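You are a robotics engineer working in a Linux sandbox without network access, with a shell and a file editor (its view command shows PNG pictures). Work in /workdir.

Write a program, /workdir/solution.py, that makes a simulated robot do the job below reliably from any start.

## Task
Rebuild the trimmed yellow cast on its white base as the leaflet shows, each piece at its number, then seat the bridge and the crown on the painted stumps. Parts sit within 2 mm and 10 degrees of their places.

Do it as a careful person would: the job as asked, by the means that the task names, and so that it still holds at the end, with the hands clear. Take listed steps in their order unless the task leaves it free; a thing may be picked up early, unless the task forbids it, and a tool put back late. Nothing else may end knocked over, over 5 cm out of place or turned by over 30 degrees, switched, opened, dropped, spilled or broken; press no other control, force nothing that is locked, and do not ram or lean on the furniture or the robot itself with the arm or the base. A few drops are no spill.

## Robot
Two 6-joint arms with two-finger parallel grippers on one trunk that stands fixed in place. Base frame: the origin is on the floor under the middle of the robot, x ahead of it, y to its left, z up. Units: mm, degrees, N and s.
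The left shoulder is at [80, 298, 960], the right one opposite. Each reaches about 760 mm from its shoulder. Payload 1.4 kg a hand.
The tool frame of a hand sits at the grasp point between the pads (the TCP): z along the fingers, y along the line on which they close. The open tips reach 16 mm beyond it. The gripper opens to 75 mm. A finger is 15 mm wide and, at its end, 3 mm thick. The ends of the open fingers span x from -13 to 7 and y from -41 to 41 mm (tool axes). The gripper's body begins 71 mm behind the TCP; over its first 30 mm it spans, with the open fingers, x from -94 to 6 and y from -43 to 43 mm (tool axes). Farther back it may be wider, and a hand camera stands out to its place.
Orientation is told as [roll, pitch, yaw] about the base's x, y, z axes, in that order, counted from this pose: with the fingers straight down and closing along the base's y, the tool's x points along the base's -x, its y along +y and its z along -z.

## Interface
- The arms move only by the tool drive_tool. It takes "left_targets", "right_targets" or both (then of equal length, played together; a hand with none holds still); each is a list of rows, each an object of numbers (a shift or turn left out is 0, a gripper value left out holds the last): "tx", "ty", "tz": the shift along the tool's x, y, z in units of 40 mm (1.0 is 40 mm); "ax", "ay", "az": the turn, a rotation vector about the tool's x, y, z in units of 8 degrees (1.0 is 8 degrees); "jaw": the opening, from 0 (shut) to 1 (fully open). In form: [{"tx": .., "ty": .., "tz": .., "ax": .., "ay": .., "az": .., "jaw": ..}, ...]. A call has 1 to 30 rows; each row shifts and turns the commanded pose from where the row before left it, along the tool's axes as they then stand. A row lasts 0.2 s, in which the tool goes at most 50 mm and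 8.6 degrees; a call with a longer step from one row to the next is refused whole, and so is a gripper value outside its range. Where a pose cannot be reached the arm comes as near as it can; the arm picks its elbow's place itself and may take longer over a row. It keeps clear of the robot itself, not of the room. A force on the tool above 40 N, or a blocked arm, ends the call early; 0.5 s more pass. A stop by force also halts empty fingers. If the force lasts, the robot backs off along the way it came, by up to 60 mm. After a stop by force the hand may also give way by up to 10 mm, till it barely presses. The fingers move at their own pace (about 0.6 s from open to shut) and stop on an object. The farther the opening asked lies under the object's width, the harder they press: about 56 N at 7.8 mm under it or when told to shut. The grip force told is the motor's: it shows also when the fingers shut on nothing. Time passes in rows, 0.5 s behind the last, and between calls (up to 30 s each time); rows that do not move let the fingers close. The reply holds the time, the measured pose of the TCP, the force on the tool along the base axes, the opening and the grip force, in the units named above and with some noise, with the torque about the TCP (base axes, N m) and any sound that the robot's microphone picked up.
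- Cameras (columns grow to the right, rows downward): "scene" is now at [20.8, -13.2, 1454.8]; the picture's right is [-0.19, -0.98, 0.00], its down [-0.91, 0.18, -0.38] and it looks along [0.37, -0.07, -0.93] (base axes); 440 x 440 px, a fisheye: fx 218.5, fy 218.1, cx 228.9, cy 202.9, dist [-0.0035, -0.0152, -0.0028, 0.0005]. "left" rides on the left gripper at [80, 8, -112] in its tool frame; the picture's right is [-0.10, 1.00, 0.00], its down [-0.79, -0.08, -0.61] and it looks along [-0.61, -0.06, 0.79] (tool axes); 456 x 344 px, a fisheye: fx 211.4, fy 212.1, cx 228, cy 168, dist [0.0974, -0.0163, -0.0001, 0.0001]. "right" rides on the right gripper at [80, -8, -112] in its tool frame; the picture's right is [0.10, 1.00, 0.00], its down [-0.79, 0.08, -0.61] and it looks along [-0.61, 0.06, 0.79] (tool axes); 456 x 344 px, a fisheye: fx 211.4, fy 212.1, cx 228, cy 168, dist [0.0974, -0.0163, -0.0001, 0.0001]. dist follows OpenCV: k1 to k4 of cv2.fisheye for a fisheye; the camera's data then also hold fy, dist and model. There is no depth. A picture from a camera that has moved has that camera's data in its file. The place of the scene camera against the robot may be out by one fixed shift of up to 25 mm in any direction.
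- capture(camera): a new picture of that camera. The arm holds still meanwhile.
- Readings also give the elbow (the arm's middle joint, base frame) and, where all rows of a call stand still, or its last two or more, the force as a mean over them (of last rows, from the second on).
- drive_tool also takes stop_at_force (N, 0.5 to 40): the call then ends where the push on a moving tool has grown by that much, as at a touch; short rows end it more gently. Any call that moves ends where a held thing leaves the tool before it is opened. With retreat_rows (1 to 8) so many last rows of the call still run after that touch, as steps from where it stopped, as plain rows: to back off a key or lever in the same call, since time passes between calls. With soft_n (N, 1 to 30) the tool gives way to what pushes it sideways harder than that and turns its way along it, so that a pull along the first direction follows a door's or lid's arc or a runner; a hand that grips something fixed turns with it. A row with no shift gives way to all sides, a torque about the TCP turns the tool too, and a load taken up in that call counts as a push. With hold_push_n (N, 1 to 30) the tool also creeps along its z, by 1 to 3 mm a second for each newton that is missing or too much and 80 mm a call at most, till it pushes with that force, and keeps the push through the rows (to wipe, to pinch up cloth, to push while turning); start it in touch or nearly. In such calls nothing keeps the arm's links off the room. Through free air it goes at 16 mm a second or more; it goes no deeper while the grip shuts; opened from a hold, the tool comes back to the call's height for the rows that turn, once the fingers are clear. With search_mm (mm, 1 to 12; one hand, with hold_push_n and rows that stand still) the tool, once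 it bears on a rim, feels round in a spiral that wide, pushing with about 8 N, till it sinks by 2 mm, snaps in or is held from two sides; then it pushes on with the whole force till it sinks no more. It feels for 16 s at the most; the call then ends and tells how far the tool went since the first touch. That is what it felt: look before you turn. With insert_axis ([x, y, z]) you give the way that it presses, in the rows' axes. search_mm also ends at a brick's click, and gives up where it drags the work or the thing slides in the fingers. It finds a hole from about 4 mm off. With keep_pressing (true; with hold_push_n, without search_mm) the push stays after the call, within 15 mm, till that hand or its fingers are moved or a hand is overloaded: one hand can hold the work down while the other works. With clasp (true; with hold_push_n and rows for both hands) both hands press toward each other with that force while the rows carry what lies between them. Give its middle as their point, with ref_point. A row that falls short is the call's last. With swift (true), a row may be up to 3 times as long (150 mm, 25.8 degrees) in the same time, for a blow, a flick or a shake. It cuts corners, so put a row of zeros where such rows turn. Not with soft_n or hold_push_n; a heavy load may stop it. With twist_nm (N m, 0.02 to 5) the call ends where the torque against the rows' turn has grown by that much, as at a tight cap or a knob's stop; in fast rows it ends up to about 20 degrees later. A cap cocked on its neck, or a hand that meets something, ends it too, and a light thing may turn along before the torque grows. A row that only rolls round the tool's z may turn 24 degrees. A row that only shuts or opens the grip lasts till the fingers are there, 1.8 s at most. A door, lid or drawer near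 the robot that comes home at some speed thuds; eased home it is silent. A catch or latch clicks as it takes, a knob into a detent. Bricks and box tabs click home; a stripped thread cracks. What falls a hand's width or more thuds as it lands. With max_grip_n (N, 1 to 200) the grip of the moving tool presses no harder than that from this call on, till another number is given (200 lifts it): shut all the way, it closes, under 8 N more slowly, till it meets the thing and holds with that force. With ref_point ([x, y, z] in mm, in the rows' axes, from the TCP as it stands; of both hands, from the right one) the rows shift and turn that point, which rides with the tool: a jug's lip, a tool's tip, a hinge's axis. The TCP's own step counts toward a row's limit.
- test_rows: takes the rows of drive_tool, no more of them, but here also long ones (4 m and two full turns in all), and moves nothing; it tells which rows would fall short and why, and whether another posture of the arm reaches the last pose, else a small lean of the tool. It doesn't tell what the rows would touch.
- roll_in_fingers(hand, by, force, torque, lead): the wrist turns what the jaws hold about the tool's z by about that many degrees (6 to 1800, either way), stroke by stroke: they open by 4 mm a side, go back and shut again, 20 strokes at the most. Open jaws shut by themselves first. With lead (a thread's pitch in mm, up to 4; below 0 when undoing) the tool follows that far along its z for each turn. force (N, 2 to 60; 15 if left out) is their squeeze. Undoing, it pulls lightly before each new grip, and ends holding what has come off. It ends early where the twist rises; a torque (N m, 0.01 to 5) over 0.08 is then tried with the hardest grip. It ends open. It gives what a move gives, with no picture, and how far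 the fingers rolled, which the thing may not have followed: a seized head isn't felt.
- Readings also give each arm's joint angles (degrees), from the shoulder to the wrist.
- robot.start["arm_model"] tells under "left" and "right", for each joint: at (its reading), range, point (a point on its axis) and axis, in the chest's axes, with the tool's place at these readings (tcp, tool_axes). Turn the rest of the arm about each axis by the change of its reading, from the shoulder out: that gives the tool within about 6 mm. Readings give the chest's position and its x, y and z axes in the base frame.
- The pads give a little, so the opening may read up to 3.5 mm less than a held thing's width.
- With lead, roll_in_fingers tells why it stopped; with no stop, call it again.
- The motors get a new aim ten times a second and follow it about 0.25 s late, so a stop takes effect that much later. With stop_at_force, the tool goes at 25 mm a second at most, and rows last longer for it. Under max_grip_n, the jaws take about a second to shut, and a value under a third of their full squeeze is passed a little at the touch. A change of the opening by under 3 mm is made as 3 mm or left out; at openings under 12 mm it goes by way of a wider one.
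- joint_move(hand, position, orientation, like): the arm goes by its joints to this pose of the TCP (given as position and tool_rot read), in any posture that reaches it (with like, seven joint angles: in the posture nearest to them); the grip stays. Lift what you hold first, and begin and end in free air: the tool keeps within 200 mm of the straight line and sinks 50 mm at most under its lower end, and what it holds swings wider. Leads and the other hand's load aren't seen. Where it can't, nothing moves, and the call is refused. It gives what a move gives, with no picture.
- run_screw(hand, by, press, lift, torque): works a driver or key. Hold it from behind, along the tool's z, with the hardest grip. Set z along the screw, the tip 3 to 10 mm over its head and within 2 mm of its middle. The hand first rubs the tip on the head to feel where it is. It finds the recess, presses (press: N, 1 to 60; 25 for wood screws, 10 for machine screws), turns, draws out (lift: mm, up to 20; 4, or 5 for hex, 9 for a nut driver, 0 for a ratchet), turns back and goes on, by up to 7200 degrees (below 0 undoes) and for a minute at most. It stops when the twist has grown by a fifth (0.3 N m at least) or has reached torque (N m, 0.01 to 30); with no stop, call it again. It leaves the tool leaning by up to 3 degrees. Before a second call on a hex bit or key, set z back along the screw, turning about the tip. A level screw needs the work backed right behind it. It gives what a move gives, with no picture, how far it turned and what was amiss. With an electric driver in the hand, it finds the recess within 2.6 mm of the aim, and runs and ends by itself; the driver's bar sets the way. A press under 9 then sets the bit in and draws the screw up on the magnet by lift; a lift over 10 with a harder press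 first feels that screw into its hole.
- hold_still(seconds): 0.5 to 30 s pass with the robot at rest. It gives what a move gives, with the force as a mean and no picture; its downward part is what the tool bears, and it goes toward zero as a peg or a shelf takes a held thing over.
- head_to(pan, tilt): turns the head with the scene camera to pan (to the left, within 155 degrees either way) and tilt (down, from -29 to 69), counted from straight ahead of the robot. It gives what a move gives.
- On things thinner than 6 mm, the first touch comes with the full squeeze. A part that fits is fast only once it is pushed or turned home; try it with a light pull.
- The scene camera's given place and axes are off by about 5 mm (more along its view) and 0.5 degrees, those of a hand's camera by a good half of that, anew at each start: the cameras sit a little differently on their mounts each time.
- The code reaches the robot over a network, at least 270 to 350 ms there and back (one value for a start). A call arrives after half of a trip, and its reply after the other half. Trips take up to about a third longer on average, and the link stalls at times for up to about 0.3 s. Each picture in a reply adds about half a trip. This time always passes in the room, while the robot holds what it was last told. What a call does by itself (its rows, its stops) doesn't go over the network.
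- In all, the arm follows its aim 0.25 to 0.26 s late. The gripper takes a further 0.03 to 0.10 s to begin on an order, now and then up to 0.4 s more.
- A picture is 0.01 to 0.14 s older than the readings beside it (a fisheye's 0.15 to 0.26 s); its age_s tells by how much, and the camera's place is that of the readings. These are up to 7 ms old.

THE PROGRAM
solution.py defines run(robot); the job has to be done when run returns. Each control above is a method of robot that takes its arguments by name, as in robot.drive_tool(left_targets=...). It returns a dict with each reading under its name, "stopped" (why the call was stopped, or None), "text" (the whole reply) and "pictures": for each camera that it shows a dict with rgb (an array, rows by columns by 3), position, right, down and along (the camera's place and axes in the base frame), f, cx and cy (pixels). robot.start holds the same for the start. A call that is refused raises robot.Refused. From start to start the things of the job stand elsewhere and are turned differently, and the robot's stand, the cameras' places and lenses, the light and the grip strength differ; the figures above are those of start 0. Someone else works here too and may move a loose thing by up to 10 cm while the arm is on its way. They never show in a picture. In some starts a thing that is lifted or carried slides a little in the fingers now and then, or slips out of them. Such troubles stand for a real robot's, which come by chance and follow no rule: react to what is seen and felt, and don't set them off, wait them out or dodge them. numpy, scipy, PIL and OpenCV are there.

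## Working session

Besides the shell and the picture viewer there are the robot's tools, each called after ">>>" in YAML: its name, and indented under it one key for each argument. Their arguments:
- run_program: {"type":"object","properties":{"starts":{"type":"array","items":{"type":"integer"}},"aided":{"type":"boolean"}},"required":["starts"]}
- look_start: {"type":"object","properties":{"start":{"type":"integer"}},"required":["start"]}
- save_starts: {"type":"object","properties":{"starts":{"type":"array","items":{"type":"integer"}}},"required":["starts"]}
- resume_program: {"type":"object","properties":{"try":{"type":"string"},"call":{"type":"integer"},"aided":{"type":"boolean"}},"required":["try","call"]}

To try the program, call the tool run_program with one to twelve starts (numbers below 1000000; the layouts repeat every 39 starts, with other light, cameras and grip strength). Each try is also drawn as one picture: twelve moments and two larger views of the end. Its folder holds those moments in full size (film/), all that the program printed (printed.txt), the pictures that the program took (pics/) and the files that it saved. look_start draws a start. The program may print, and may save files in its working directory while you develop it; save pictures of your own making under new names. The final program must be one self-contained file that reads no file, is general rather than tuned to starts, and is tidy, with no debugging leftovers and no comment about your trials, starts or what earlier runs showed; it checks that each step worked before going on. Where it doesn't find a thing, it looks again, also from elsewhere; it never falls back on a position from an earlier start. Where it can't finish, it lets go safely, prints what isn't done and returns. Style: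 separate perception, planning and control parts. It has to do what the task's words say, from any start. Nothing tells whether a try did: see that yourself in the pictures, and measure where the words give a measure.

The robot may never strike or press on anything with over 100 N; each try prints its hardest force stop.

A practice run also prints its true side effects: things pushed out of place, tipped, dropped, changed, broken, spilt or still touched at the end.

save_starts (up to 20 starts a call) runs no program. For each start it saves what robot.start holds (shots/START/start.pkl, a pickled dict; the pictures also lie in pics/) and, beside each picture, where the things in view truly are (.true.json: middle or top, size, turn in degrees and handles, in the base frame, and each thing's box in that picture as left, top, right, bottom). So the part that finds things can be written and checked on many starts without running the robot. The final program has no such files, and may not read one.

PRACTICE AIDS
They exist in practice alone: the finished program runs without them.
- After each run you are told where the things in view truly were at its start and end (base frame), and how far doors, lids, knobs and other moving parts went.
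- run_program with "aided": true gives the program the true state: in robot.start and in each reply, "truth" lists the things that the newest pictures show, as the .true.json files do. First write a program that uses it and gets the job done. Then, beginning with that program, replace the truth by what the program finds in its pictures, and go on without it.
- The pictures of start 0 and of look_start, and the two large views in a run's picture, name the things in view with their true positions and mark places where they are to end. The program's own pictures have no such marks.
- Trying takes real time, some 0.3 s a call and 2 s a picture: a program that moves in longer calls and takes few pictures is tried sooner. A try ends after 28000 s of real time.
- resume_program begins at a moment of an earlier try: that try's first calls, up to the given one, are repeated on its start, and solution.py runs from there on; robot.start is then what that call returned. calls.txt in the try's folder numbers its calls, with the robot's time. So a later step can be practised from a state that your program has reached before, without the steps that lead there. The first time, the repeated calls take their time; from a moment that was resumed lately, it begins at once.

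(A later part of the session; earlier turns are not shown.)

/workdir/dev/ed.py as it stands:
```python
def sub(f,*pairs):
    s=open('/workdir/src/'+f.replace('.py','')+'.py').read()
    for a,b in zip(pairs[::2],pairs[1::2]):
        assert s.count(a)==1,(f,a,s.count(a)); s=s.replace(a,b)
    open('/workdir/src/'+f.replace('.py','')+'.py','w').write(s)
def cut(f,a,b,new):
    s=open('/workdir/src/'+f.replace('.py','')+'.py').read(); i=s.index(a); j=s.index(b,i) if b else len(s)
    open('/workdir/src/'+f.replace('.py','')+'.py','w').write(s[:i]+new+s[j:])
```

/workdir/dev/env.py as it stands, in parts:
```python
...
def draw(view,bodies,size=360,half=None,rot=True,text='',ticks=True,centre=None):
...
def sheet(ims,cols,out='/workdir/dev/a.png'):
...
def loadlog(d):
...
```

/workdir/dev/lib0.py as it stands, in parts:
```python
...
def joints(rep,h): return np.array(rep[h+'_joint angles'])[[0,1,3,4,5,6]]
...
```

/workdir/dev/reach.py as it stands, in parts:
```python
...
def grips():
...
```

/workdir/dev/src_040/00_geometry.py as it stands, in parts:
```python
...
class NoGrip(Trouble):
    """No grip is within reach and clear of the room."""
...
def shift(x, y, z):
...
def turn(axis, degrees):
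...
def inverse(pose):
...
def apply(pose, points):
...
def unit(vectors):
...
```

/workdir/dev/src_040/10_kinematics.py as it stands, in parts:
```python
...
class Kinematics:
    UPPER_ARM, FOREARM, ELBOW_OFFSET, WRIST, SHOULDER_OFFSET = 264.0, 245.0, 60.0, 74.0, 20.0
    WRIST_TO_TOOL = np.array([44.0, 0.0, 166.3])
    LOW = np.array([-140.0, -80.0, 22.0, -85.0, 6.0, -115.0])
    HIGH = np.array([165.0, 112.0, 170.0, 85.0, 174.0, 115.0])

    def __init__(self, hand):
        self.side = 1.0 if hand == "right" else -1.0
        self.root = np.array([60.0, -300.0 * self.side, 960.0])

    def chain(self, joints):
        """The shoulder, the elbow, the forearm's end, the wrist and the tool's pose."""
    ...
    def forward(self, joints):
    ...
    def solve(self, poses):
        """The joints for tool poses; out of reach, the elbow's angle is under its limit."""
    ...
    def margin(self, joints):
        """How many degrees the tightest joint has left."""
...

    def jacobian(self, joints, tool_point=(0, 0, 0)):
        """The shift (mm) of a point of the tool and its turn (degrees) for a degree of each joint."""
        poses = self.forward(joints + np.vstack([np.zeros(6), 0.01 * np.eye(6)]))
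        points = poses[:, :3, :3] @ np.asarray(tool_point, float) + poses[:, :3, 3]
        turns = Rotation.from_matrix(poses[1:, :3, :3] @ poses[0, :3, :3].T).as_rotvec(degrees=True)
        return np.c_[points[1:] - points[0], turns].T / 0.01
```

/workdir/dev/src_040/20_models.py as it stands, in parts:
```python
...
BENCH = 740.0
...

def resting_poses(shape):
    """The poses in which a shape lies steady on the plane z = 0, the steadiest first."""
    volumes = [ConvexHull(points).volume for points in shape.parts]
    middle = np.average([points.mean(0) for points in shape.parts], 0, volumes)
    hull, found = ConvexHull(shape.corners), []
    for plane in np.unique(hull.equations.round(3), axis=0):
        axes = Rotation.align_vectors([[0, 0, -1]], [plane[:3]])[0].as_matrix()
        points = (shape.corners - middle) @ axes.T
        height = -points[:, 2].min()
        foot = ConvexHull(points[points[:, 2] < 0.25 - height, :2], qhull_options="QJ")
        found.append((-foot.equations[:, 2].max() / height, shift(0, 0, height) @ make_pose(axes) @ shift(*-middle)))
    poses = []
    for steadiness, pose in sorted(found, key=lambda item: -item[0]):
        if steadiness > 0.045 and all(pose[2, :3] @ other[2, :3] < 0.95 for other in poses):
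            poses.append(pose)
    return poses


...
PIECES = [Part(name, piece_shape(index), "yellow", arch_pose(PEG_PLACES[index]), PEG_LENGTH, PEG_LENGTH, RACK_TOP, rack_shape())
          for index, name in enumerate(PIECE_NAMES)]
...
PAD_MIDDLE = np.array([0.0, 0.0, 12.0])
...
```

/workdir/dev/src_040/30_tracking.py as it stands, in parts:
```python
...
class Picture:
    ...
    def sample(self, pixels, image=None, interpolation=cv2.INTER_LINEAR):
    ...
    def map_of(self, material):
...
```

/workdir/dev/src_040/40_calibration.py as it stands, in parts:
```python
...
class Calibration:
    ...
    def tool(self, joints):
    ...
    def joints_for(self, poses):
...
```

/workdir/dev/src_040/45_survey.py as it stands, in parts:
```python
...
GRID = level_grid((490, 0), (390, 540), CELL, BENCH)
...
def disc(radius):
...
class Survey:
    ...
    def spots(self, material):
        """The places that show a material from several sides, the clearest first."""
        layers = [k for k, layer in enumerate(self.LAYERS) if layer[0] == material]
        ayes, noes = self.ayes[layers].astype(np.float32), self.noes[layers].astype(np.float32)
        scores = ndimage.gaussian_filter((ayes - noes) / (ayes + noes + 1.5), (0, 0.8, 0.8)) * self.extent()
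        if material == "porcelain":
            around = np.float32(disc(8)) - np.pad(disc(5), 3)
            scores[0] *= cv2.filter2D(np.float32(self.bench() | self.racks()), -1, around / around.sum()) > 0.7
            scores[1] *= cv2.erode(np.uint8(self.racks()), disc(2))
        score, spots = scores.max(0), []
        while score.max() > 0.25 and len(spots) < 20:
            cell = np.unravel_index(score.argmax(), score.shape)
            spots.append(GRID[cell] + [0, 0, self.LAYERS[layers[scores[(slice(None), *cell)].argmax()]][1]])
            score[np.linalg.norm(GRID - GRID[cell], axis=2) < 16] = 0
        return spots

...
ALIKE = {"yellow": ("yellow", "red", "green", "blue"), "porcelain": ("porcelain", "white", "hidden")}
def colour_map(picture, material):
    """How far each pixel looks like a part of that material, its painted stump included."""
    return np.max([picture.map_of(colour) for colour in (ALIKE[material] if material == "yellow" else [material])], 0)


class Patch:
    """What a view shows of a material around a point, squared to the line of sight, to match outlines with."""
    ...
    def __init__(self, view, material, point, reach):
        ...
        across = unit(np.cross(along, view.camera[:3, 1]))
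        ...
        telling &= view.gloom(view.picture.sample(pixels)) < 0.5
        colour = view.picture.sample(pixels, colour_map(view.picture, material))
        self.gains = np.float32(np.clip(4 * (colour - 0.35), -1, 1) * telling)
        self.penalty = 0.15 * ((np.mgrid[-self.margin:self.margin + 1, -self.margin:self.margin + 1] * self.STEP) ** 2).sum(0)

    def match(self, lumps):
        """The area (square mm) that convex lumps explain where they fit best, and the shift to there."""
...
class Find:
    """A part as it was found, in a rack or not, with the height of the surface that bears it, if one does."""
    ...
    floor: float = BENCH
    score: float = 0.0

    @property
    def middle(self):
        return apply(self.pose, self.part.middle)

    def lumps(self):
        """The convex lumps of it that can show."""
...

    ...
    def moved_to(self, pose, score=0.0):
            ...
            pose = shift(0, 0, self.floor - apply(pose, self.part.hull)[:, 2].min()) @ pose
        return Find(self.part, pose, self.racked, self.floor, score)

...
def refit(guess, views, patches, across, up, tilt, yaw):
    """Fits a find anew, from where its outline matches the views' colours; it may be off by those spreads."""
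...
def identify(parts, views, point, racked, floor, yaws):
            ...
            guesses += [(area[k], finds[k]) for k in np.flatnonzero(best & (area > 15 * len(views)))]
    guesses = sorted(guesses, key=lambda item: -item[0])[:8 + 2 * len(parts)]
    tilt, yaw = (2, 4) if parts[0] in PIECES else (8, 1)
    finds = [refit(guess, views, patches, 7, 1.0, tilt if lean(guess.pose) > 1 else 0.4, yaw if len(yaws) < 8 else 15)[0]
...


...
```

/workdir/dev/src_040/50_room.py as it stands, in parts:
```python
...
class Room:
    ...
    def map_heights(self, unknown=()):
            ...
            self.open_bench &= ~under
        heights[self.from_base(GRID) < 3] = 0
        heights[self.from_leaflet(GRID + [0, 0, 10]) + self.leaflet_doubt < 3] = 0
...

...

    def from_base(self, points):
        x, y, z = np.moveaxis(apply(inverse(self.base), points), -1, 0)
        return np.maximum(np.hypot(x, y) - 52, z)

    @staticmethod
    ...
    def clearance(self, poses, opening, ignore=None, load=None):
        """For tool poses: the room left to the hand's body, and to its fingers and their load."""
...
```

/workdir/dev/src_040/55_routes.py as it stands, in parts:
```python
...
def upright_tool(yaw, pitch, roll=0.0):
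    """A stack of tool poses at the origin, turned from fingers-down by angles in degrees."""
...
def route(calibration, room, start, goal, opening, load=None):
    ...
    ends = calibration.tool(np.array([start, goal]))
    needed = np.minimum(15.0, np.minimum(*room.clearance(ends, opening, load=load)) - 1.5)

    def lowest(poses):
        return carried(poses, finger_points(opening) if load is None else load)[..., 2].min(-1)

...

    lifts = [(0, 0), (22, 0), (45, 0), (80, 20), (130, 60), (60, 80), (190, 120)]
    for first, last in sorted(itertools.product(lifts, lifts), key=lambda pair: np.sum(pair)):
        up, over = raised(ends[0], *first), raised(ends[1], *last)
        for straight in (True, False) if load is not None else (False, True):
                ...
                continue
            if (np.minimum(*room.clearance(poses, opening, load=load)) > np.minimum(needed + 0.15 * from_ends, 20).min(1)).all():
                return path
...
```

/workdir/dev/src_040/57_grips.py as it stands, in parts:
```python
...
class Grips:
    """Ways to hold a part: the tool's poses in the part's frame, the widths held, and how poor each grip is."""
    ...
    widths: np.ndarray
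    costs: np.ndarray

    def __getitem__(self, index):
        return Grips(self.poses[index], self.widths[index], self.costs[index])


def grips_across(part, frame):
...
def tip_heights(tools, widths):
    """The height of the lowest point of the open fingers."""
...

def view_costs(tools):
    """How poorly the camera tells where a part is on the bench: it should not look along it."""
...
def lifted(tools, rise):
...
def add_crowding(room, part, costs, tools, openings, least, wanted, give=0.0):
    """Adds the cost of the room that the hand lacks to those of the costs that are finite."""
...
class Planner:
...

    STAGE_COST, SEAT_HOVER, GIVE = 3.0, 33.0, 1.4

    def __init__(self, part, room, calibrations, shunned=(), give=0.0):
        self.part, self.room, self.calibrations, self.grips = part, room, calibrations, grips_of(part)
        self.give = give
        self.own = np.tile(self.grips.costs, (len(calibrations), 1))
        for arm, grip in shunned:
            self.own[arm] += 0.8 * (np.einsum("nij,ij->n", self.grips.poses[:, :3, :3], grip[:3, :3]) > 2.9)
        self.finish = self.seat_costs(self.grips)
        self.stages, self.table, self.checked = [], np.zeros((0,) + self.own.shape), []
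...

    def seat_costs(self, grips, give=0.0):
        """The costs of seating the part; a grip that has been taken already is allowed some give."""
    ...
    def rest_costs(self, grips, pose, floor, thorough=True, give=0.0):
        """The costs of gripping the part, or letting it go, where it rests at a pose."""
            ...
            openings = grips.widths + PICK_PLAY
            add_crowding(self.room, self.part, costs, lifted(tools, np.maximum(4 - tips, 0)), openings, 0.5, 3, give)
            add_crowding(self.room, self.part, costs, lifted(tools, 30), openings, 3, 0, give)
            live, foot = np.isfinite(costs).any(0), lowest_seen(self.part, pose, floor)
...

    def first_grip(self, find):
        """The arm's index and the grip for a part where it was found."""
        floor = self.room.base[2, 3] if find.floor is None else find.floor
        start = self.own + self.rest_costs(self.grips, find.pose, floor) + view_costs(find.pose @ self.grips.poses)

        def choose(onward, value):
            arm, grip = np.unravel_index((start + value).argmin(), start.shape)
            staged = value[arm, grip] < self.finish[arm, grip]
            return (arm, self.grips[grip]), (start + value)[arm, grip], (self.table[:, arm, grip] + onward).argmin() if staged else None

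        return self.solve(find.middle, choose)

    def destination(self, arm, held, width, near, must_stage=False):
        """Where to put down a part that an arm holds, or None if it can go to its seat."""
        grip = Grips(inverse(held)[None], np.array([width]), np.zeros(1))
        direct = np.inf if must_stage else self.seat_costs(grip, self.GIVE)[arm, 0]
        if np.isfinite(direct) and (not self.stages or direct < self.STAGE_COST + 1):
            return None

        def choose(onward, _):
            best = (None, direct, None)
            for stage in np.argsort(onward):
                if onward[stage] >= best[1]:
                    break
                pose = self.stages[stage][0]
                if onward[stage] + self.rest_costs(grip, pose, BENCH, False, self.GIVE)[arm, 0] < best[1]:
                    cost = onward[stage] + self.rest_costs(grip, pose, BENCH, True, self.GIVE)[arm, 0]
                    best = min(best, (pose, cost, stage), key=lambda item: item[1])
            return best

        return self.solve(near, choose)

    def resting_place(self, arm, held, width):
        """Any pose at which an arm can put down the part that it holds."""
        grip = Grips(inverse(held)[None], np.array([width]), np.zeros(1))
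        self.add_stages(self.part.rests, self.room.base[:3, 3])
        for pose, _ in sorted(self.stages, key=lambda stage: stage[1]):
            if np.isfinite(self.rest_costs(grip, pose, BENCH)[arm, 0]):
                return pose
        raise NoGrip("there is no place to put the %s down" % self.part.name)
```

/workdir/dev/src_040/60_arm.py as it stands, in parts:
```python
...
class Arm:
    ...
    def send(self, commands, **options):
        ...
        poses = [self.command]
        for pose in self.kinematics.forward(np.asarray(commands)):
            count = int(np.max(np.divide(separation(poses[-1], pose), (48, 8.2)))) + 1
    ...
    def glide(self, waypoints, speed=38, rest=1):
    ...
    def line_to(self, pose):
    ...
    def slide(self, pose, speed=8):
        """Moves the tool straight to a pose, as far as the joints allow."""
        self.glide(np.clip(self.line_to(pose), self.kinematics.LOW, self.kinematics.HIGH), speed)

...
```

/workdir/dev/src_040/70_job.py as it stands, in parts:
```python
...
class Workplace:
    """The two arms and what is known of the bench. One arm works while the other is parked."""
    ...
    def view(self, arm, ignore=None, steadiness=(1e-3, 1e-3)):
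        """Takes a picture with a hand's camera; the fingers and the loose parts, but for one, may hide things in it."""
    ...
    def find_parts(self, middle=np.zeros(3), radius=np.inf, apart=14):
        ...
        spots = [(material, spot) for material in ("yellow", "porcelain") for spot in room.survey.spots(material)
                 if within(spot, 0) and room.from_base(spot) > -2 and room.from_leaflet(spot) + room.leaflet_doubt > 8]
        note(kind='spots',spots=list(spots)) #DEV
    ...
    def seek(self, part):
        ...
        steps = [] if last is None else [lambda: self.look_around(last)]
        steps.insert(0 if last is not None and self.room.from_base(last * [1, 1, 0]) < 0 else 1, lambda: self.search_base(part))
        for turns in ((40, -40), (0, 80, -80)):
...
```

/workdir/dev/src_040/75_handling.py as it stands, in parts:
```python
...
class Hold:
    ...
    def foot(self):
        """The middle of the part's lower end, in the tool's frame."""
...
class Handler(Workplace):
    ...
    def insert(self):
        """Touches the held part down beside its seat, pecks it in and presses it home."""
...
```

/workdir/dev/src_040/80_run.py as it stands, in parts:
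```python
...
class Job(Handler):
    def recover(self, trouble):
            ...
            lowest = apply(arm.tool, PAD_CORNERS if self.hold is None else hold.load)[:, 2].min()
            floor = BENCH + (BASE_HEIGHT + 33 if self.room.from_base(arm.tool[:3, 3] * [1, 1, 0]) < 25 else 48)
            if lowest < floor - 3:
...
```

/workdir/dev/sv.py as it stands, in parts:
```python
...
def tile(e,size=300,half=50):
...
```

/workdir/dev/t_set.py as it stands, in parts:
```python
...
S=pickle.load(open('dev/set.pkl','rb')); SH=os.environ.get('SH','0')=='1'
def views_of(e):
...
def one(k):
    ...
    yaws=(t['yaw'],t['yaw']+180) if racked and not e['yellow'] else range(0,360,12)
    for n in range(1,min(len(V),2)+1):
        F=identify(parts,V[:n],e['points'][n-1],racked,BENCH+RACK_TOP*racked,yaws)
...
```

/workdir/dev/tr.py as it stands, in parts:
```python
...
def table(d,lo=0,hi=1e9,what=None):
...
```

View /workdir/dev/a.png

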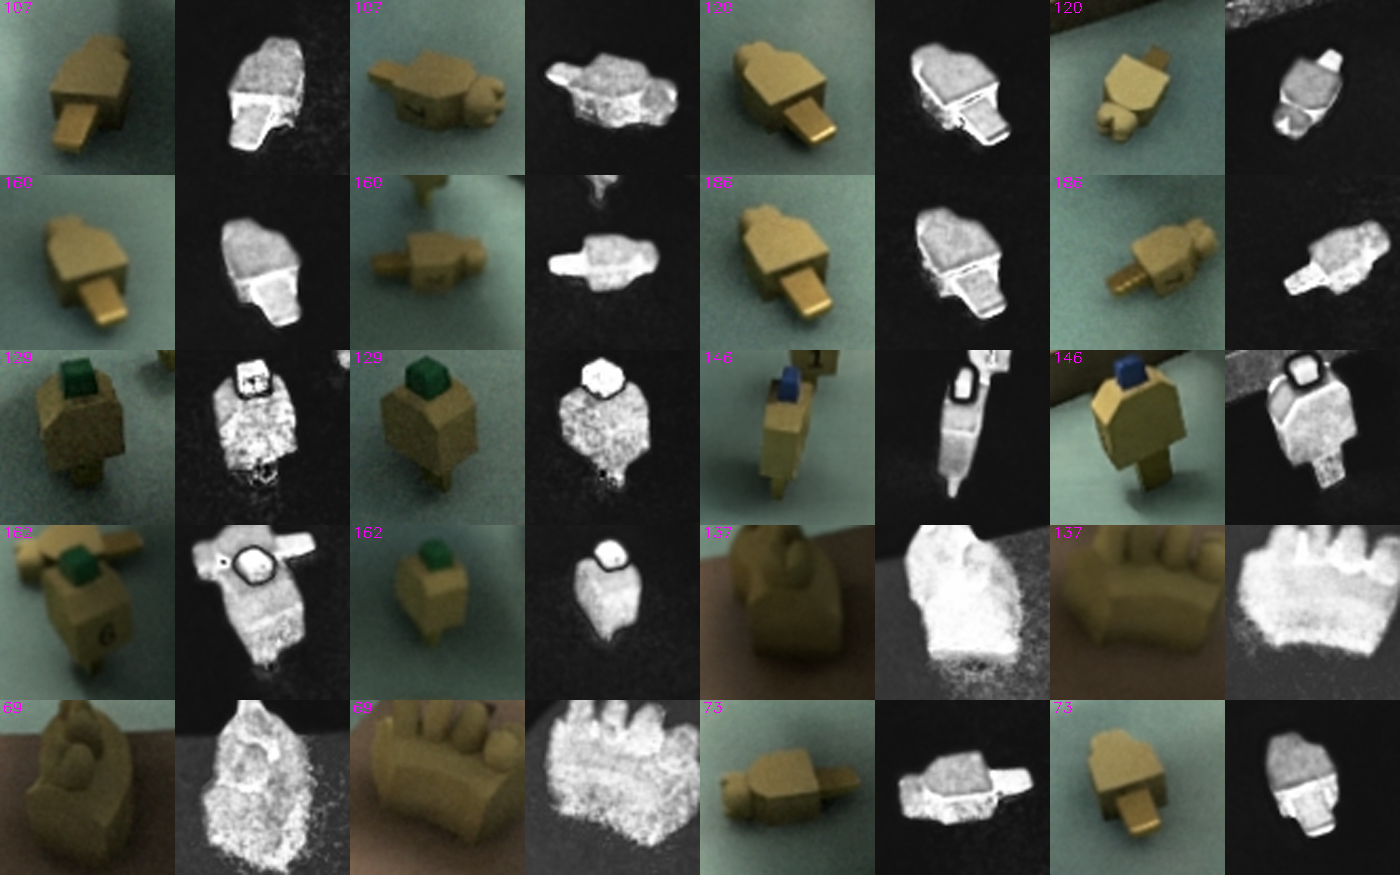

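```bash
cd /workdir && cat > dev/t.py <<'E'
exec(open("dev/t_set.py").read())
for k in (129,146,162): print(k,S[k]['truth']['foot_top_z'],S[k]['truth']['centre'],S[k]['points'])
ims=[]
for k in (107,160,186):
    e=S[k]; V=views_of(e)[:2]; point=e['points'][1]; part=PIECES[6]
    patches=[Patch(v,'yellow',point,13) for v in V]; print(k,e['truth']['centre'],e['truth']['yaw'],point)
    G=[]
    for p in PIECES:
      for i,rest in enumerate(p.rests):
        finds=[Find(p,shift(*point[:2],BENCH)@turn('z',y)@rest) for y in range(0,360,12)]
        area=np.array([sum(q.match(f.lumps())[0] for q in patches) for f in finds]); G.append((area.max().round(),p.name[:4],i,finds[area.argmax()]))
    G.sort(key=lambda g:-g[0]); print([(int(g[0]),g[1],g[2]) for g in G[:10]])
    for g in [g for g in G if g[1]=='mola' and g[2] in(1,2)]:
        f,fit=refit(g[3],V,patches,7,1.0,2,15); print(g[:3],f.score,f.middle,fit.support,[(q-fit.pose)[:3,3].round(1) for q in fit.poses])
        ims+=[draw(v,[(part.shape,q)],220,35,ticks=False) for v,q in zip(V,fit.poses)]
sheet(ims,6)
E
python dev/t.py
```

```text
129 [740.0, 768.0] [478.0, 210.0, 754.0] [array([478., 210., 757.]), array([479.35, 210.22, 753.85])]
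146 [740.0, 768.0] [440.0, -165.0, 754.0] [array([ 442., -165.,  757.]), array([ 443.05, -163.37,  753.85])]
162 [740.0, 768.0] [406.0, -136.0, 754.0] [array([ 412., -135.,  757.]), array([ 413.29, -138.8 ,  753.85])]
107 [396.0, 21.0, 745.0] -159.0 [398.19  24.22 746.98]
[(427, 'blue', 1), (412, 'blue', 2), (408, 'red ', 1), (405, 'blue', 4), (403, 'blue', 3), (397, 'red ', 3), (393, 'red ', 2), (393, 'red ', 4), (393, 'gree', 2), (392, 'gree', 3)]
(np.float64(373.0), 'mola', 1) 1.3386623807748235 [399.25  23.14 744.74] 0.696941010489245 [array([ 0.5, -3.2, -0.2]), array([-0.1,  2.5, -0.2])]
(np.float64(366.0), 'mola', 2) 1.0413982511509827 [398.98  23.13 744.59] 0.676625300347532 [array([ 0.4, -3. , -0. ]), array([-0.2,  2.3, -0.3])]
160 [421.0, -164.0, 745.0] -55.0 [ 426.53 -165.72  748.32]
[(429, 'blue', 2), (424, 'blue', 1), (413, 'blue', 4), (409, 'blue', 3), (398, 'red ', 1), (398, 'red ', 2), (391, 'red ', 3), (389, 'red ', 4), (383, 'gree', 4), (382, 'gree', 2)]
(np.float64(361.0), 'mola', 2) 0.9485918195806626 [ 428.24 -162.15  744.59] 0.368682151073218 [array([ 4.8, -2.2, -1.9]), array([-5.1,  2.4, -2.1])]
(np.float64(354.0), 'mola', 1) 0.8988628115252946 [ 429.73 -162.89  744.74] 0.41409573504248093 [array([ 5.7, -1.5, -3.4]), array([-5.8,  1.6, -0.9])]
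186 [370.0, -195.0, 745.0] -31.0 [ 365.2  -200.    747.83]
[(431, 'blue', 2), (423, 'blue', 1), (419, 'blue', 4), (415, 'blue', 3), (402, 'red ', 2), (402, 'red ', 3), (402, 'red ', 4), (395, 'red ', 1), (395, 'gree', 3), (388, 'gree', 4)]
(np.float64(352.0), 'mola', 1) 1.3567283846259823 [ 370.85 -195.48  744.74] 0.7196802583829746 [array([ 2.2,  0.7, -0.6]), array([-1.3,  0.4, -0.8])]
(np.float64(352.0), 'mola', 2) 1.0560332005243296 [ 371.17 -195.78  744.59] 0.6838510002877956 [array([ 2. ,  0.9, -0.6]), array([-0.9,  0.1, -0.4])]
```

View /workdir/dev/a.png

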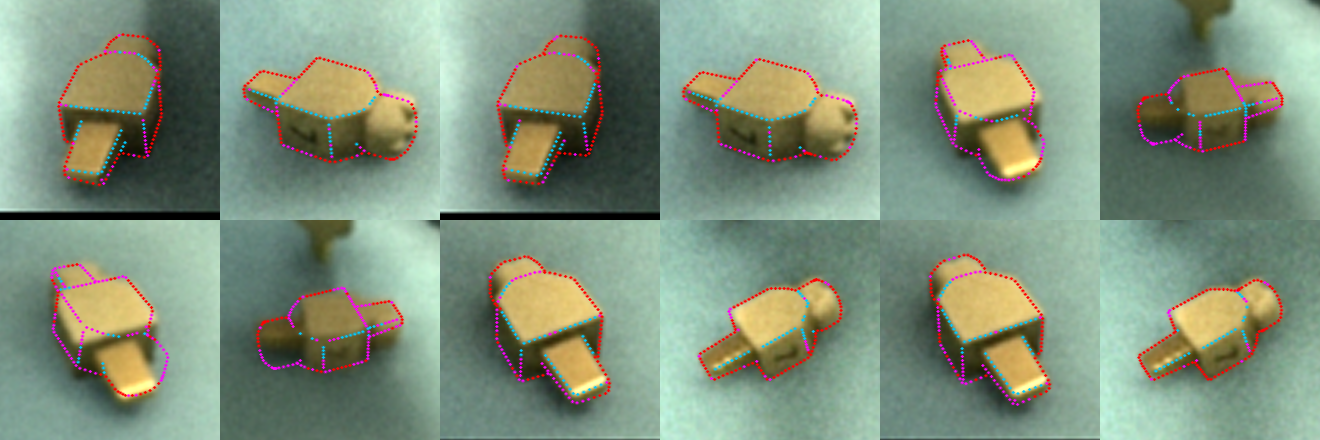

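```bash
cd /workdir && python - <<'E'
import sys; sys.path.insert(0,'dev')
from ed import *
sub('45_survey','''        colour = view.picture.sample(pixels, colour_map(view.picture, material))
''','''        colour = cv2.dilate(view.picture.sample(pixels, colour_map(view.picture, material)), disc(1))
''','''    return np.max([picture.map_of(colour) for colour in (ALIKE[material] if material == "yellow" else [material])], 0)
''','''    if material == "porcelain":
        return picture.map_of(material) * np.clip(1.3 - 1.3 * picture.map_of("wood"), 0, 1)
    likest = np.max([picture.map_of(colour) for colour in ALIKE[material]], 0)
    background = np.maximum(picture.map_of("bench"), picture.map_of("wood"))
    return np.maximum(likest, cv2.morphologyEx(likest, cv2.MORPH_CLOSE, disc(2)) * np.clip(1.5 - 2 * background, 0, 1))
''','''    guesses = sorted(guesses, key=lambda item: -item[0])[:8 + 2 * len(parts)]
''','''    guesses.sort(key=lambda item: -item[0])
    ranks = [sum(other.part is find.part for _, other in guesses[:k]) for k, (_, find) in enumerate(guesses)]
    guesses = [guesses[k] for k in np.argsort(np.arange(len(ranks)) + 3.0 * np.array(ranks))[:8 + 2 * len(parts)]]
''')
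E
sed -i 's/for n in range(1,min(len(V),2)+1)/for n in range(min(len(V),2) if os.environ.get("TWO") else 1,min(len(V),2)+1)/' dev/t_set.py; python dev/t_set.py b "e['truth'] and e['run']>'036' and e['run']!='038_start1'"
```

```text
yellow 1 104 right pct 2,10,50 [0.66 1.1  1.29] margin [-0.1  -0.05  0.03  0.17] wrong 20
yellow 2 104 right pct 2,10,50 [1.05 1.18 1.33] margin [0.05 0.15 0.22 0.3 ] wrong 1
porc 1 26 right pct 2,10,50 [0.81 0.98 1.11] margin [0.1  0.17 0.19 0.28] wrong 0
porc 2 25 right pct 2,10,50 [0.95 0.98 1.08] margin [0.19 0.21 0.23 0.31] wrong 0
69 036_start6 73  front piece [(1.24, 1.04, ('mola', 0)), (1.19, 1.14, ('shor', 0))]
137 040_start12 84  front piece [(0.93, 0.99, ('shor', 0)), (1.07, 1.06, ('shor', 0))]
162 040_start16 97 green die [(0.65, 0.74, ('mola', 0)), (0.68, 0.77, ('red ', 0))]
210
```

```bash
cd /workdir && python - <<'E'
import sys; sys.path.insert(0,'dev')
from ed import *
sub('10_kinematics','LOW = np.array([-140.0, -80.0, 22.0,','LOW = np.array([-140.0, -80.0, 29.0,',
'''    def jacobian(self''','''    def limited(self, joints, slack=0.0):
        """The joints within their limits; an arm that is too straight is drawn in along its length."""
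        lack = np.maximum(self.LOW[2] - slack - joints[..., 2:3], 0)
        return np.clip(joints + lack * [0, -0.49, 1, -0.51, 0, 0], self.LOW - slack, self.HIGH + slack)

    def jacobian(self''')
sub('60_arm','self.kinematics.forward(np.asarray(commands)):','self.kinematics.forward(self.kinematics.limited(np.asarray(commands), 3)):',
'self.glide(np.clip(self.line_to(pose), self.kinematics.LOW, self.kinematics.HIGH), speed)','self.glide(self.kinematics.limited(self.line_to(pose)), speed)')
E
cat src/40_calibration.py | sed -n 1,50p; cat > dev/t.py <<'E'
exec(open("dev/env.py").read())
L=loadlog('runs/040_start9')
e=[e for e in L if e['kind']=='noway'][-1]; cal,room,start,goal,opening,load=pickle.loads(e['state'])
T=cal.tool(goal)
for r,b in [(0, 0), (22, 0), (45, 0), (80, 20), (130, 60), (60, 80), (190, 120)]:
  for d in (0,25,50,90):
    P=shift(*(-room.leaflet[:3,1]*b+[0,0,r]-d*unit((T[:3,3]-cal.kinematics.root)*[1,1,0])))@T; j=cal.joints_for(P)
    if cal.kinematics.margin(j)>0:
        path=np.linspace(j,Workplace.READY,20)
        print(r,b,d,j.round(),np.minimum(*room.clearance(cal.tool(np.linspace(goal,j,6)),opening)).round(),np.minimum(*room.clearance(cal.tool(path),opening)).round()[:12]); break
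E
python dev/t.py
```

```text
# ======================================================================================
# Perception: what the arms' readings miss, learnt from their views of the base.
# ======================================================================================

class Calibration:
    """An arm's true tool and camera: offsets of its joints, of its camera's mount and of its root."""

    SPREAD = np.array([0.8, 0.7, 0.7, 3.5, 1.5, 3.5, 3, 3, 3, 0.4, 0.4, 0.4, 4, 4, 3])
    HOME = np.array([0.0, 20, 90, 70, 90, 0])

    def __init__(self, hand):
        self.kinematics = Kinematics(hand)
        self.nominal_mount = camera_mount(hand)
        self.white = np.ones(3)
        self.fingers = None
        self.take(np.zeros(len(self.SPREAD)))

    def take(self, values):
        self.values = values
        self.mount = nudged(self.nominal_mount, np.r_[values[6:9], np.radians(values[9:12])])
        home, off = self.kinematics.forward(np.array([self.HOME, self.HOME + values[:6]]))
        self.lift = shift(*(values[12:] + (home - off)[:3, 3]))

    def offsets(self, joints):
        """The fixed offsets, the sag of the outstretched arm, and that of the wrist under a tilted hand."""
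        lift, fore, tilt = np.moveaxis(np.radians(np.cumsum(joints[..., 1:4] + self.values[1:4], -1)), -1, 0)
        arm = 0.6 * (np.sin(lift) + np.sin(fore) - 1.5)
        wrist = 0.5 * np.sin(tilt) + 0.12 * np.tanh(12 * np.sin(tilt))
        return self.values[:6] + arm[..., None] * np.eye(6)[1] + wrist[..., None] * np.eye(6)[3]

    def tool(self, joints):
        return self.lift @ self.kinematics.forward(joints + self.offsets(joints))

    def camera(self, joints):
        return self.tool(joints) @ self.mount

    def joints_for(self, poses):
        joints = self.kinematics.solve(inverse(self.lift) @ poses)
        return joints - self.offsets(joints - self.values[:6])


class Sighting:
    """A thing as one arm's camera saw it, in that camera's frame."""

    def __init__(self, calibration, view, fit, doubt=(0.35, 0.12)):
        self.calibration, self.joints = calibration, view.picture.joints
        self.pose = inverse(view.camera) @ fit.pose
        axes = np.kron(np.eye(2), view.camera[:3, :3].T)
0 0 0 [ 46.  65.  44.  66.  88. -54.] [15. 15. 15. 15. 15. 15.] [ 15.   7.  16.  43.  60.  76.  91. 105. 118. 130. 141. 143.]
22 0 0 [ 46.  65.  41.  70.  88. -54.] [15. 15. 15. 16. 16. 16.] [ 16.  28.  45.  61.  77.  92. 106. 119. 130. 141. 151. 142.]
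45 0 0 [ 46.  65.  35.  75.  88. -54.] [15. 16. 16. 16. 24. 33.] [ 33.  50.  66.  81.  95. 109. 122. 133. 144. 153. 160. 150.]
80 20 0 [ 46.  56.  44.  75.  88. -54.] [15. 14. 20. 36. 52. 68.] [ 68.  81.  94. 107. 118. 129. 139. 147. 156. 160. 150. 155.]
130 60 0 [ 46.  43.  56.  76.  88. -54.] [ 15.  16.  43.  69.  94. 118.] [118. 127. 135. 142. 150. 156. 162. 161. 154. 157. 160. 156.]
60 80 0 [ 46.  39.  79.  57.  88. -54.] [15. 11. 16. 28. 39. 48.] [ 48.  60.  71.  82.  92. 102. 111. 119. 127. 124. 123. 129.]
190 120 0 [ 46.  28.  67.  81.  88. -54.] [ 15.  32.  73. 111. 139. 139.] [139. 142. 150. 152. 151. 151. 152. 153. 154. 154. 148. 142.]
```

```bash
cd /workdir && cp -r src dev/src_041a && python - <<'E'
import sys; sys.path.insert(0,'dev')
from ed import *
# route
sub('55_routes','''    needed = np.minimum(15.0, np.minimum(*room.clearance(ends, opening, load=load)) - 1.5)
''','''    needed = np.minimum(15.0, np.minimum(*room.clearance(ends, opening, load=load)) - 1.5)
    lifts = [(0, 0), (22, 0), (45, 0), (80, 20), (130, 60), (60, 80), (190, 120)]
''','''    lifts = [(0, 0), (22, 0), (45, 0), (80, 20), (130, 60), (60, 80), (190, 120)]
    for first, last in sorted(itertools.product(lifts, lifts), key=lambda pair: np.sum(pair)):
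''','''    for widening, (first, last) in itertools.product((0.15, 0.02), sorted(itertools.product(lifts, lifts), key=np.sum)):
''','needed + 0.15 * from_ends','needed + widening * from_ends')
# base with its overhang
sub('50_room','''    def from_base(self, points):
        x, y, z = np.moveaxis(apply(inverse(self.base), points), -1, 0)
        return np.maximum(np.hypot(x, y) - 52, z)
''','''    def from_rim(self, points):
        """How far points are outside the base, as seen from above."""
        return np.linalg.norm(points[..., :2] - self.base[:2, 3], axis=-1) - 51

    def from_base(self, points):
        """The base's table overhangs its foot."""
        outside, z = self.from_rim(points), points[..., 2] - self.base[2, 3]
        return np.maximum(z, np.minimum(outside + 7, np.maximum(outside, -20 - z)))
''','heights[self.from_base(GRID) < 3] = 0','heights[self.from_rim(GRID) < 4] = 0')
sub('70_job','room.from_base(spot) > -2','room.from_rim(spot) > -8','self.room.from_base(last * [1, 1, 0]) < 0','self.room.from_rim(last) < 0')
sub('80_run','self.room.from_base(arm.tool[:3, 3] * [1, 1, 0]) < 25','self.room.from_rim(arm.tool[:3, 3]) < 25')
# centre of mass
sub('20_models','''def resting_poses(shape):
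    """The poses in which a shape lies steady on the plane z = 0, the steadiest first."""
    volumes = [ConvexHull(points).volume for points in shape.parts]
    middle = np.average([points.mean(0) for points in shape.parts], 0, volumes)
    hull, found = ConvexHull(shape.corners), []
''','''def centre_of_mass(shape):
    return np.average([points.mean(0) for points in shape.parts], 0, [ConvexHull(points).volume for points in shape.parts])


def resting_poses(shape):
    """The poses in which a shape lies steady on the plane z = 0, the steadiest first."""
    middle, hull, found = centre_of_mass(shape), ConvexHull(shape.corners), []
''')
sub('45_survey','''    score: float = 0.0

''','''    score: float = 0.0
    sure: bool = True

''','return Find(self.part, pose, self.racked, self.floor, score)','return replace(self, pose=pose, score=score)')
sub('57_grips','''    costs: np.ndarray

    def __getitem__(self, index):
        return Grips(self.poses[index], self.widths[index], self.costs[index])
''','''    costs: np.ndarray
    rough: bool = False

    def __getitem__(self, index):
        return Grips(self.poses[index], self.widths[index], self.costs[index], self.rough)
''','''def view_costs(tools):''','''def rough_grips(find, floor):
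    """Grips from all sides that merely pinch a part where it lies, and may turn it as they close."""
    points, centre = apply(find.pose, find.part.shape.points), apply(find.pose, centre_of_mass(find.part.shape))
    tools = upright_tool(*(a.ravel() for a in np.meshgrid(np.arange(0, 360, 10), np.arange(-48, 37, 7), np.arange(-24, 25, 8))))
    across = (points - centre) @ tools[:, :3, 1].T
    widths = np.ptp(across, axis=0)
    tools[:, :3, 3] = centre + tools[:, :3, 1] * (across.max(0) - widths / 2)[:, None] - tools[:, :3, :3] @ PAD_MIDDLE
    tools = lifted(tools, np.maximum(floor + 0.6 - tip_heights(tools, widths), 0))
    x, y, z = np.moveaxis(np.einsum("npi,nij->npj", points - tools[:, None, :3, 3], tools[:, :3, :3]), -1, 0)
    on_pad = (z < 14) & (z > -8) & (x < 4.5) & (x > z - 20)
    contacts = []
    for side in (1, -1):
        height = np.where(on_pad, side * y, -99)
        bearing = np.clip(height - height.max(1, keepdims=True) + 1.2, 0, 1)
        contacts.append(np.stack([(bearing * axis).sum(1) / bearing.sum(1) for axis in (x, y, z)], -1))
    span = contacts[0] - contacts[1]
    skew = np.hypot(span[:, 0], span[:, 2]) / np.maximum(span[:, 1], 0.1)
    costs = 2 * skew + 0.05 * widths + 0.15 * np.maximum(on_pad.mean(1).max() / (on_pad.mean(1) + 0.01), 1) + 2 * np.abs(tools[:, 2, 1])
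    return Grips(inverse(find.pose) @ tools, widths, costs, True)[(span[:, 1] > 4) & (skew < 0.7)]


def view_costs(tools):''','''            add_crowding(self.room, self.part, costs, lifted(tools, np.maximum(4 - tips, 0)), openings, 0.5, 3, give)
''','''            for opening, least, wanted in ((openings, 0.5, 3), (grips.widths - 1, 0.0, 0)):
                add_crowding(self.room, self.part, costs, lifted(tools, np.maximum(4 - tips, 0)), opening, least, wanted, give)
''')
cut('57_grips','    def first_grip(self, find):','    def resting_place(','''    def first_grip(self, find):
        """The arm's index and the grip for a part where it was found; a rough one, if no other leads to the seat."""
        floor = self.room.base[2, 3] if find.floor is None else find.floor
        start = self.start_costs(self.grips, find, floor)

        def choose(onward, value):
            arm, grip = np.unravel_index((start + value).argmin(), start.shape)
            staged = value[arm, grip] < self.finish[arm, grip]
            return (arm, self.grips[grip]), (start + value)[arm, grip], (self.table[:, arm, grip] + onward).argmin() if staged else None

        if not np.isfinite(self.finish).any():
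            raise NoGrip("no grip takes the %s to its seat" % self.part.name)
        if find.sure and start.min() < self.ROUGH_COST:
            with contextlib.suppress(NoGrip):
                return self.solve(find.middle, choose)
        rough = rough_grips(find, floor)
        costs = self.start_costs(rough, find, floor)
        if not np.isfinite(costs).any():
            return self.solve(find.middle, choose)
        arm, grip = np.unravel_index(costs.argmin(), costs.shape)
        return arm, rough[grip]

    def destination(self, arm, held, width, near, must_stage=False, up=None):
        """Where to put down a part that an arm holds, or None if it can go to its seat.

        If up is given, that direction of the part has to point up.
        """
        grip = Grips(inverse(held)[None], np.array([width]), np.zeros(1))
        direct = np.inf if must_stage else self.seat_costs(grip, self.GIVE)[arm, 0]
        if np.isfinite(direct) and (not self.stages or direct < self.STAGE_COST + 1):
            return None
        if up is not None:
            up = max((rest[2, :3] for rest in self.part.rests), key=lambda axis: axis @ up)

        def choose(onward, _):
            best = (None, direct, None)
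            for stage in np.argsort(onward):
                if onward[stage] >= best[1]:
                    break
                pose = self.stages[stage][0]
                if up is not None and pose[2, :3] @ up < 0.999:
                    continue
                if onward[stage] + self.rest_costs(grip, pose, BENCH, False, self.GIVE)[arm, 0] < best[1]:
                    cost = onward[stage] + self.rest_costs(grip, pose, BENCH, True, self.GIVE)[arm, 0]
                    best = min(best, (pose, cost, stage), key=lambda item: item[1])
            return best

        return self.solve(near, choose)

''')
sub('57_grips','STAGE_COST, SEAT_HOVER, GIVE = 3.0, 33.0, 1.4','STAGE_COST, ROUGH_COST, SEAT_HOVER, GIVE = 3.0, 6.0, 33.0, 1.4',
'''        self.give = give
        self.own = np.tile(self.grips.costs, (len(calibrations), 1))
        for arm, grip in shunned:
            self.own[arm] += 0.8 * (np.einsum("nij,ij->n", self.grips.poses[:, :3, :3], grip[:3, :3]) > 2.9)
''','''        self.shunned, self.give = shunned, give
        self.own = self.own_costs(self.grips)
''','''    def seat_costs(self''','''    def own_costs(self, grips):
        """The costs of the grips themselves; they grow with each time that a like one was taken."""
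        costs = np.tile(grips.costs, (len(self.calibrations), 1))
        for arm, grip in self.shunned:
            costs[arm] += 0.8 * (np.einsum("nij,ij->n", grips.poses[:, :3, :3], grip[:3, :3]) > 2.9)
        return costs

    def start_costs(self, grips, find, floor):
        return self.own_costs(grips) + self.rest_costs(grips, find.pose, floor) + view_costs(find.pose @ grips.poses)

    def seat_costs(self''')
E
sed -n 1,30p src/00_geometry.py; grep -n "def inverse" -A6 src/00_geometry.py; grep -n "^class Shape" -A12 src/00_geometry.py; cat dev/ed.py dev/exp_run.py dev/exp_one.py
```

```text
import functools
import itertools
from dataclasses import dataclass, field, replace

import cv2
import numpy as np
from scipy import ndimage
from scipy.optimize import least_squares
from scipy.spatial import ConvexHull
from scipy.spatial.transform import Rotation


class Trouble(Exception):
    """A step that did not work."""


class Hopeless(Trouble):
    """A step that is not worth another try."""


class NoGrip(Trouble):
    """No grip is within reach and clear of the room."""


class Stuck(Trouble):
    """A part does not go into its seat the way it is held."""


class BaseMoved(Trouble):
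    """The base is not seen where it was."""
53:def inverse(pose):
54-    return make_pose(pose[:3, :3].T, -pose[:3, :3].T @ pose[:3, 3])
55-
56-
57-def apply(pose, points):
58-    return np.asarray(points, float) @ pose[:3, :3].T + pose[:3, 3]
59-
103:class Shape:
104-    """A rigid thing: a union of convex parts, with points sampled along its edges.
105-
106-    parts are (points, material); marks are (outline, normal, material), for the patches
107-    that lie in a face, with their outline running anticlockwise about the normal.
108-    """
109-
110-    def __init__(self, parts, marks=(), spacing=0.9):
111-        self.parts = [np.asarray(points, float) for points, _ in parts]
112-        self.materials = [material for _, material in parts]
113-        self.marks = [(np.asarray(o, float), np.asarray(n, float), m) for o, n, m in marks]
114-        self.corners = np.vstack(self.parts + [outline for outline, _, _ in self.marks])
115-        self.planes, self.spheres, edges, first = [], [], [], 0
def sub(f,*pairs):
    s=open('/workdir/src/'+f.replace('.py','')+'.py').read()
    for a,b in zip(pairs[::2],pairs[1::2]):
        assert s.count(a)==1,(f,a,s.count(a)); s=s.replace(a,b)
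    open('/workdir/src/'+f.replace('.py','')+'.py','w').write(s)
def cut(f,a,b,new):
    s=open('/workdir/src/'+f.replace('.py','')+'.py').read(); i=s.index(a); j=s.index(b,i) if b else len(s)
    open('/workdir/src/'+f.replace('.py','')+'.py','w').write(s[:i]+new+s[j:])
def run(robot):
    robot=Proxy(robot); t0=time.process_time()
    try:
        if CK: w,=restore()
        else:
            w=Job(robot); w.get_ready(); checkpoint('0',w)
            say([(p.name[:3],round(float(f.score),1),round(lean(f.pose)),'R'*int(f.racked)) for p,f in w.room.loose.items() if f.score<1.05 or lean(f.pose)>1], len(w.room.loose))
        if BRIDGE not in w.room.seated: w.assemble(PIECES)
        w.assemble(PARTS)
        w.leave(); print('DONE')
    except Exception: print(traceback.format_exc()[-500:])
    finally: save_log(); say('cpu',round(time.process_time()-t0),'t',robot.last.get('time'))
def run(robot):
    robot=Proxy(robot); t0=time.process_time()
    try:
        w,=restore()
        for part in PARTS[1:3]: w.place(part)
    except Exception: print(traceback.format_exc()[-800:])
    finally: save_log(); say('cpu',round(time.process_time()-t0),'t',robot.last.get('time'))
```

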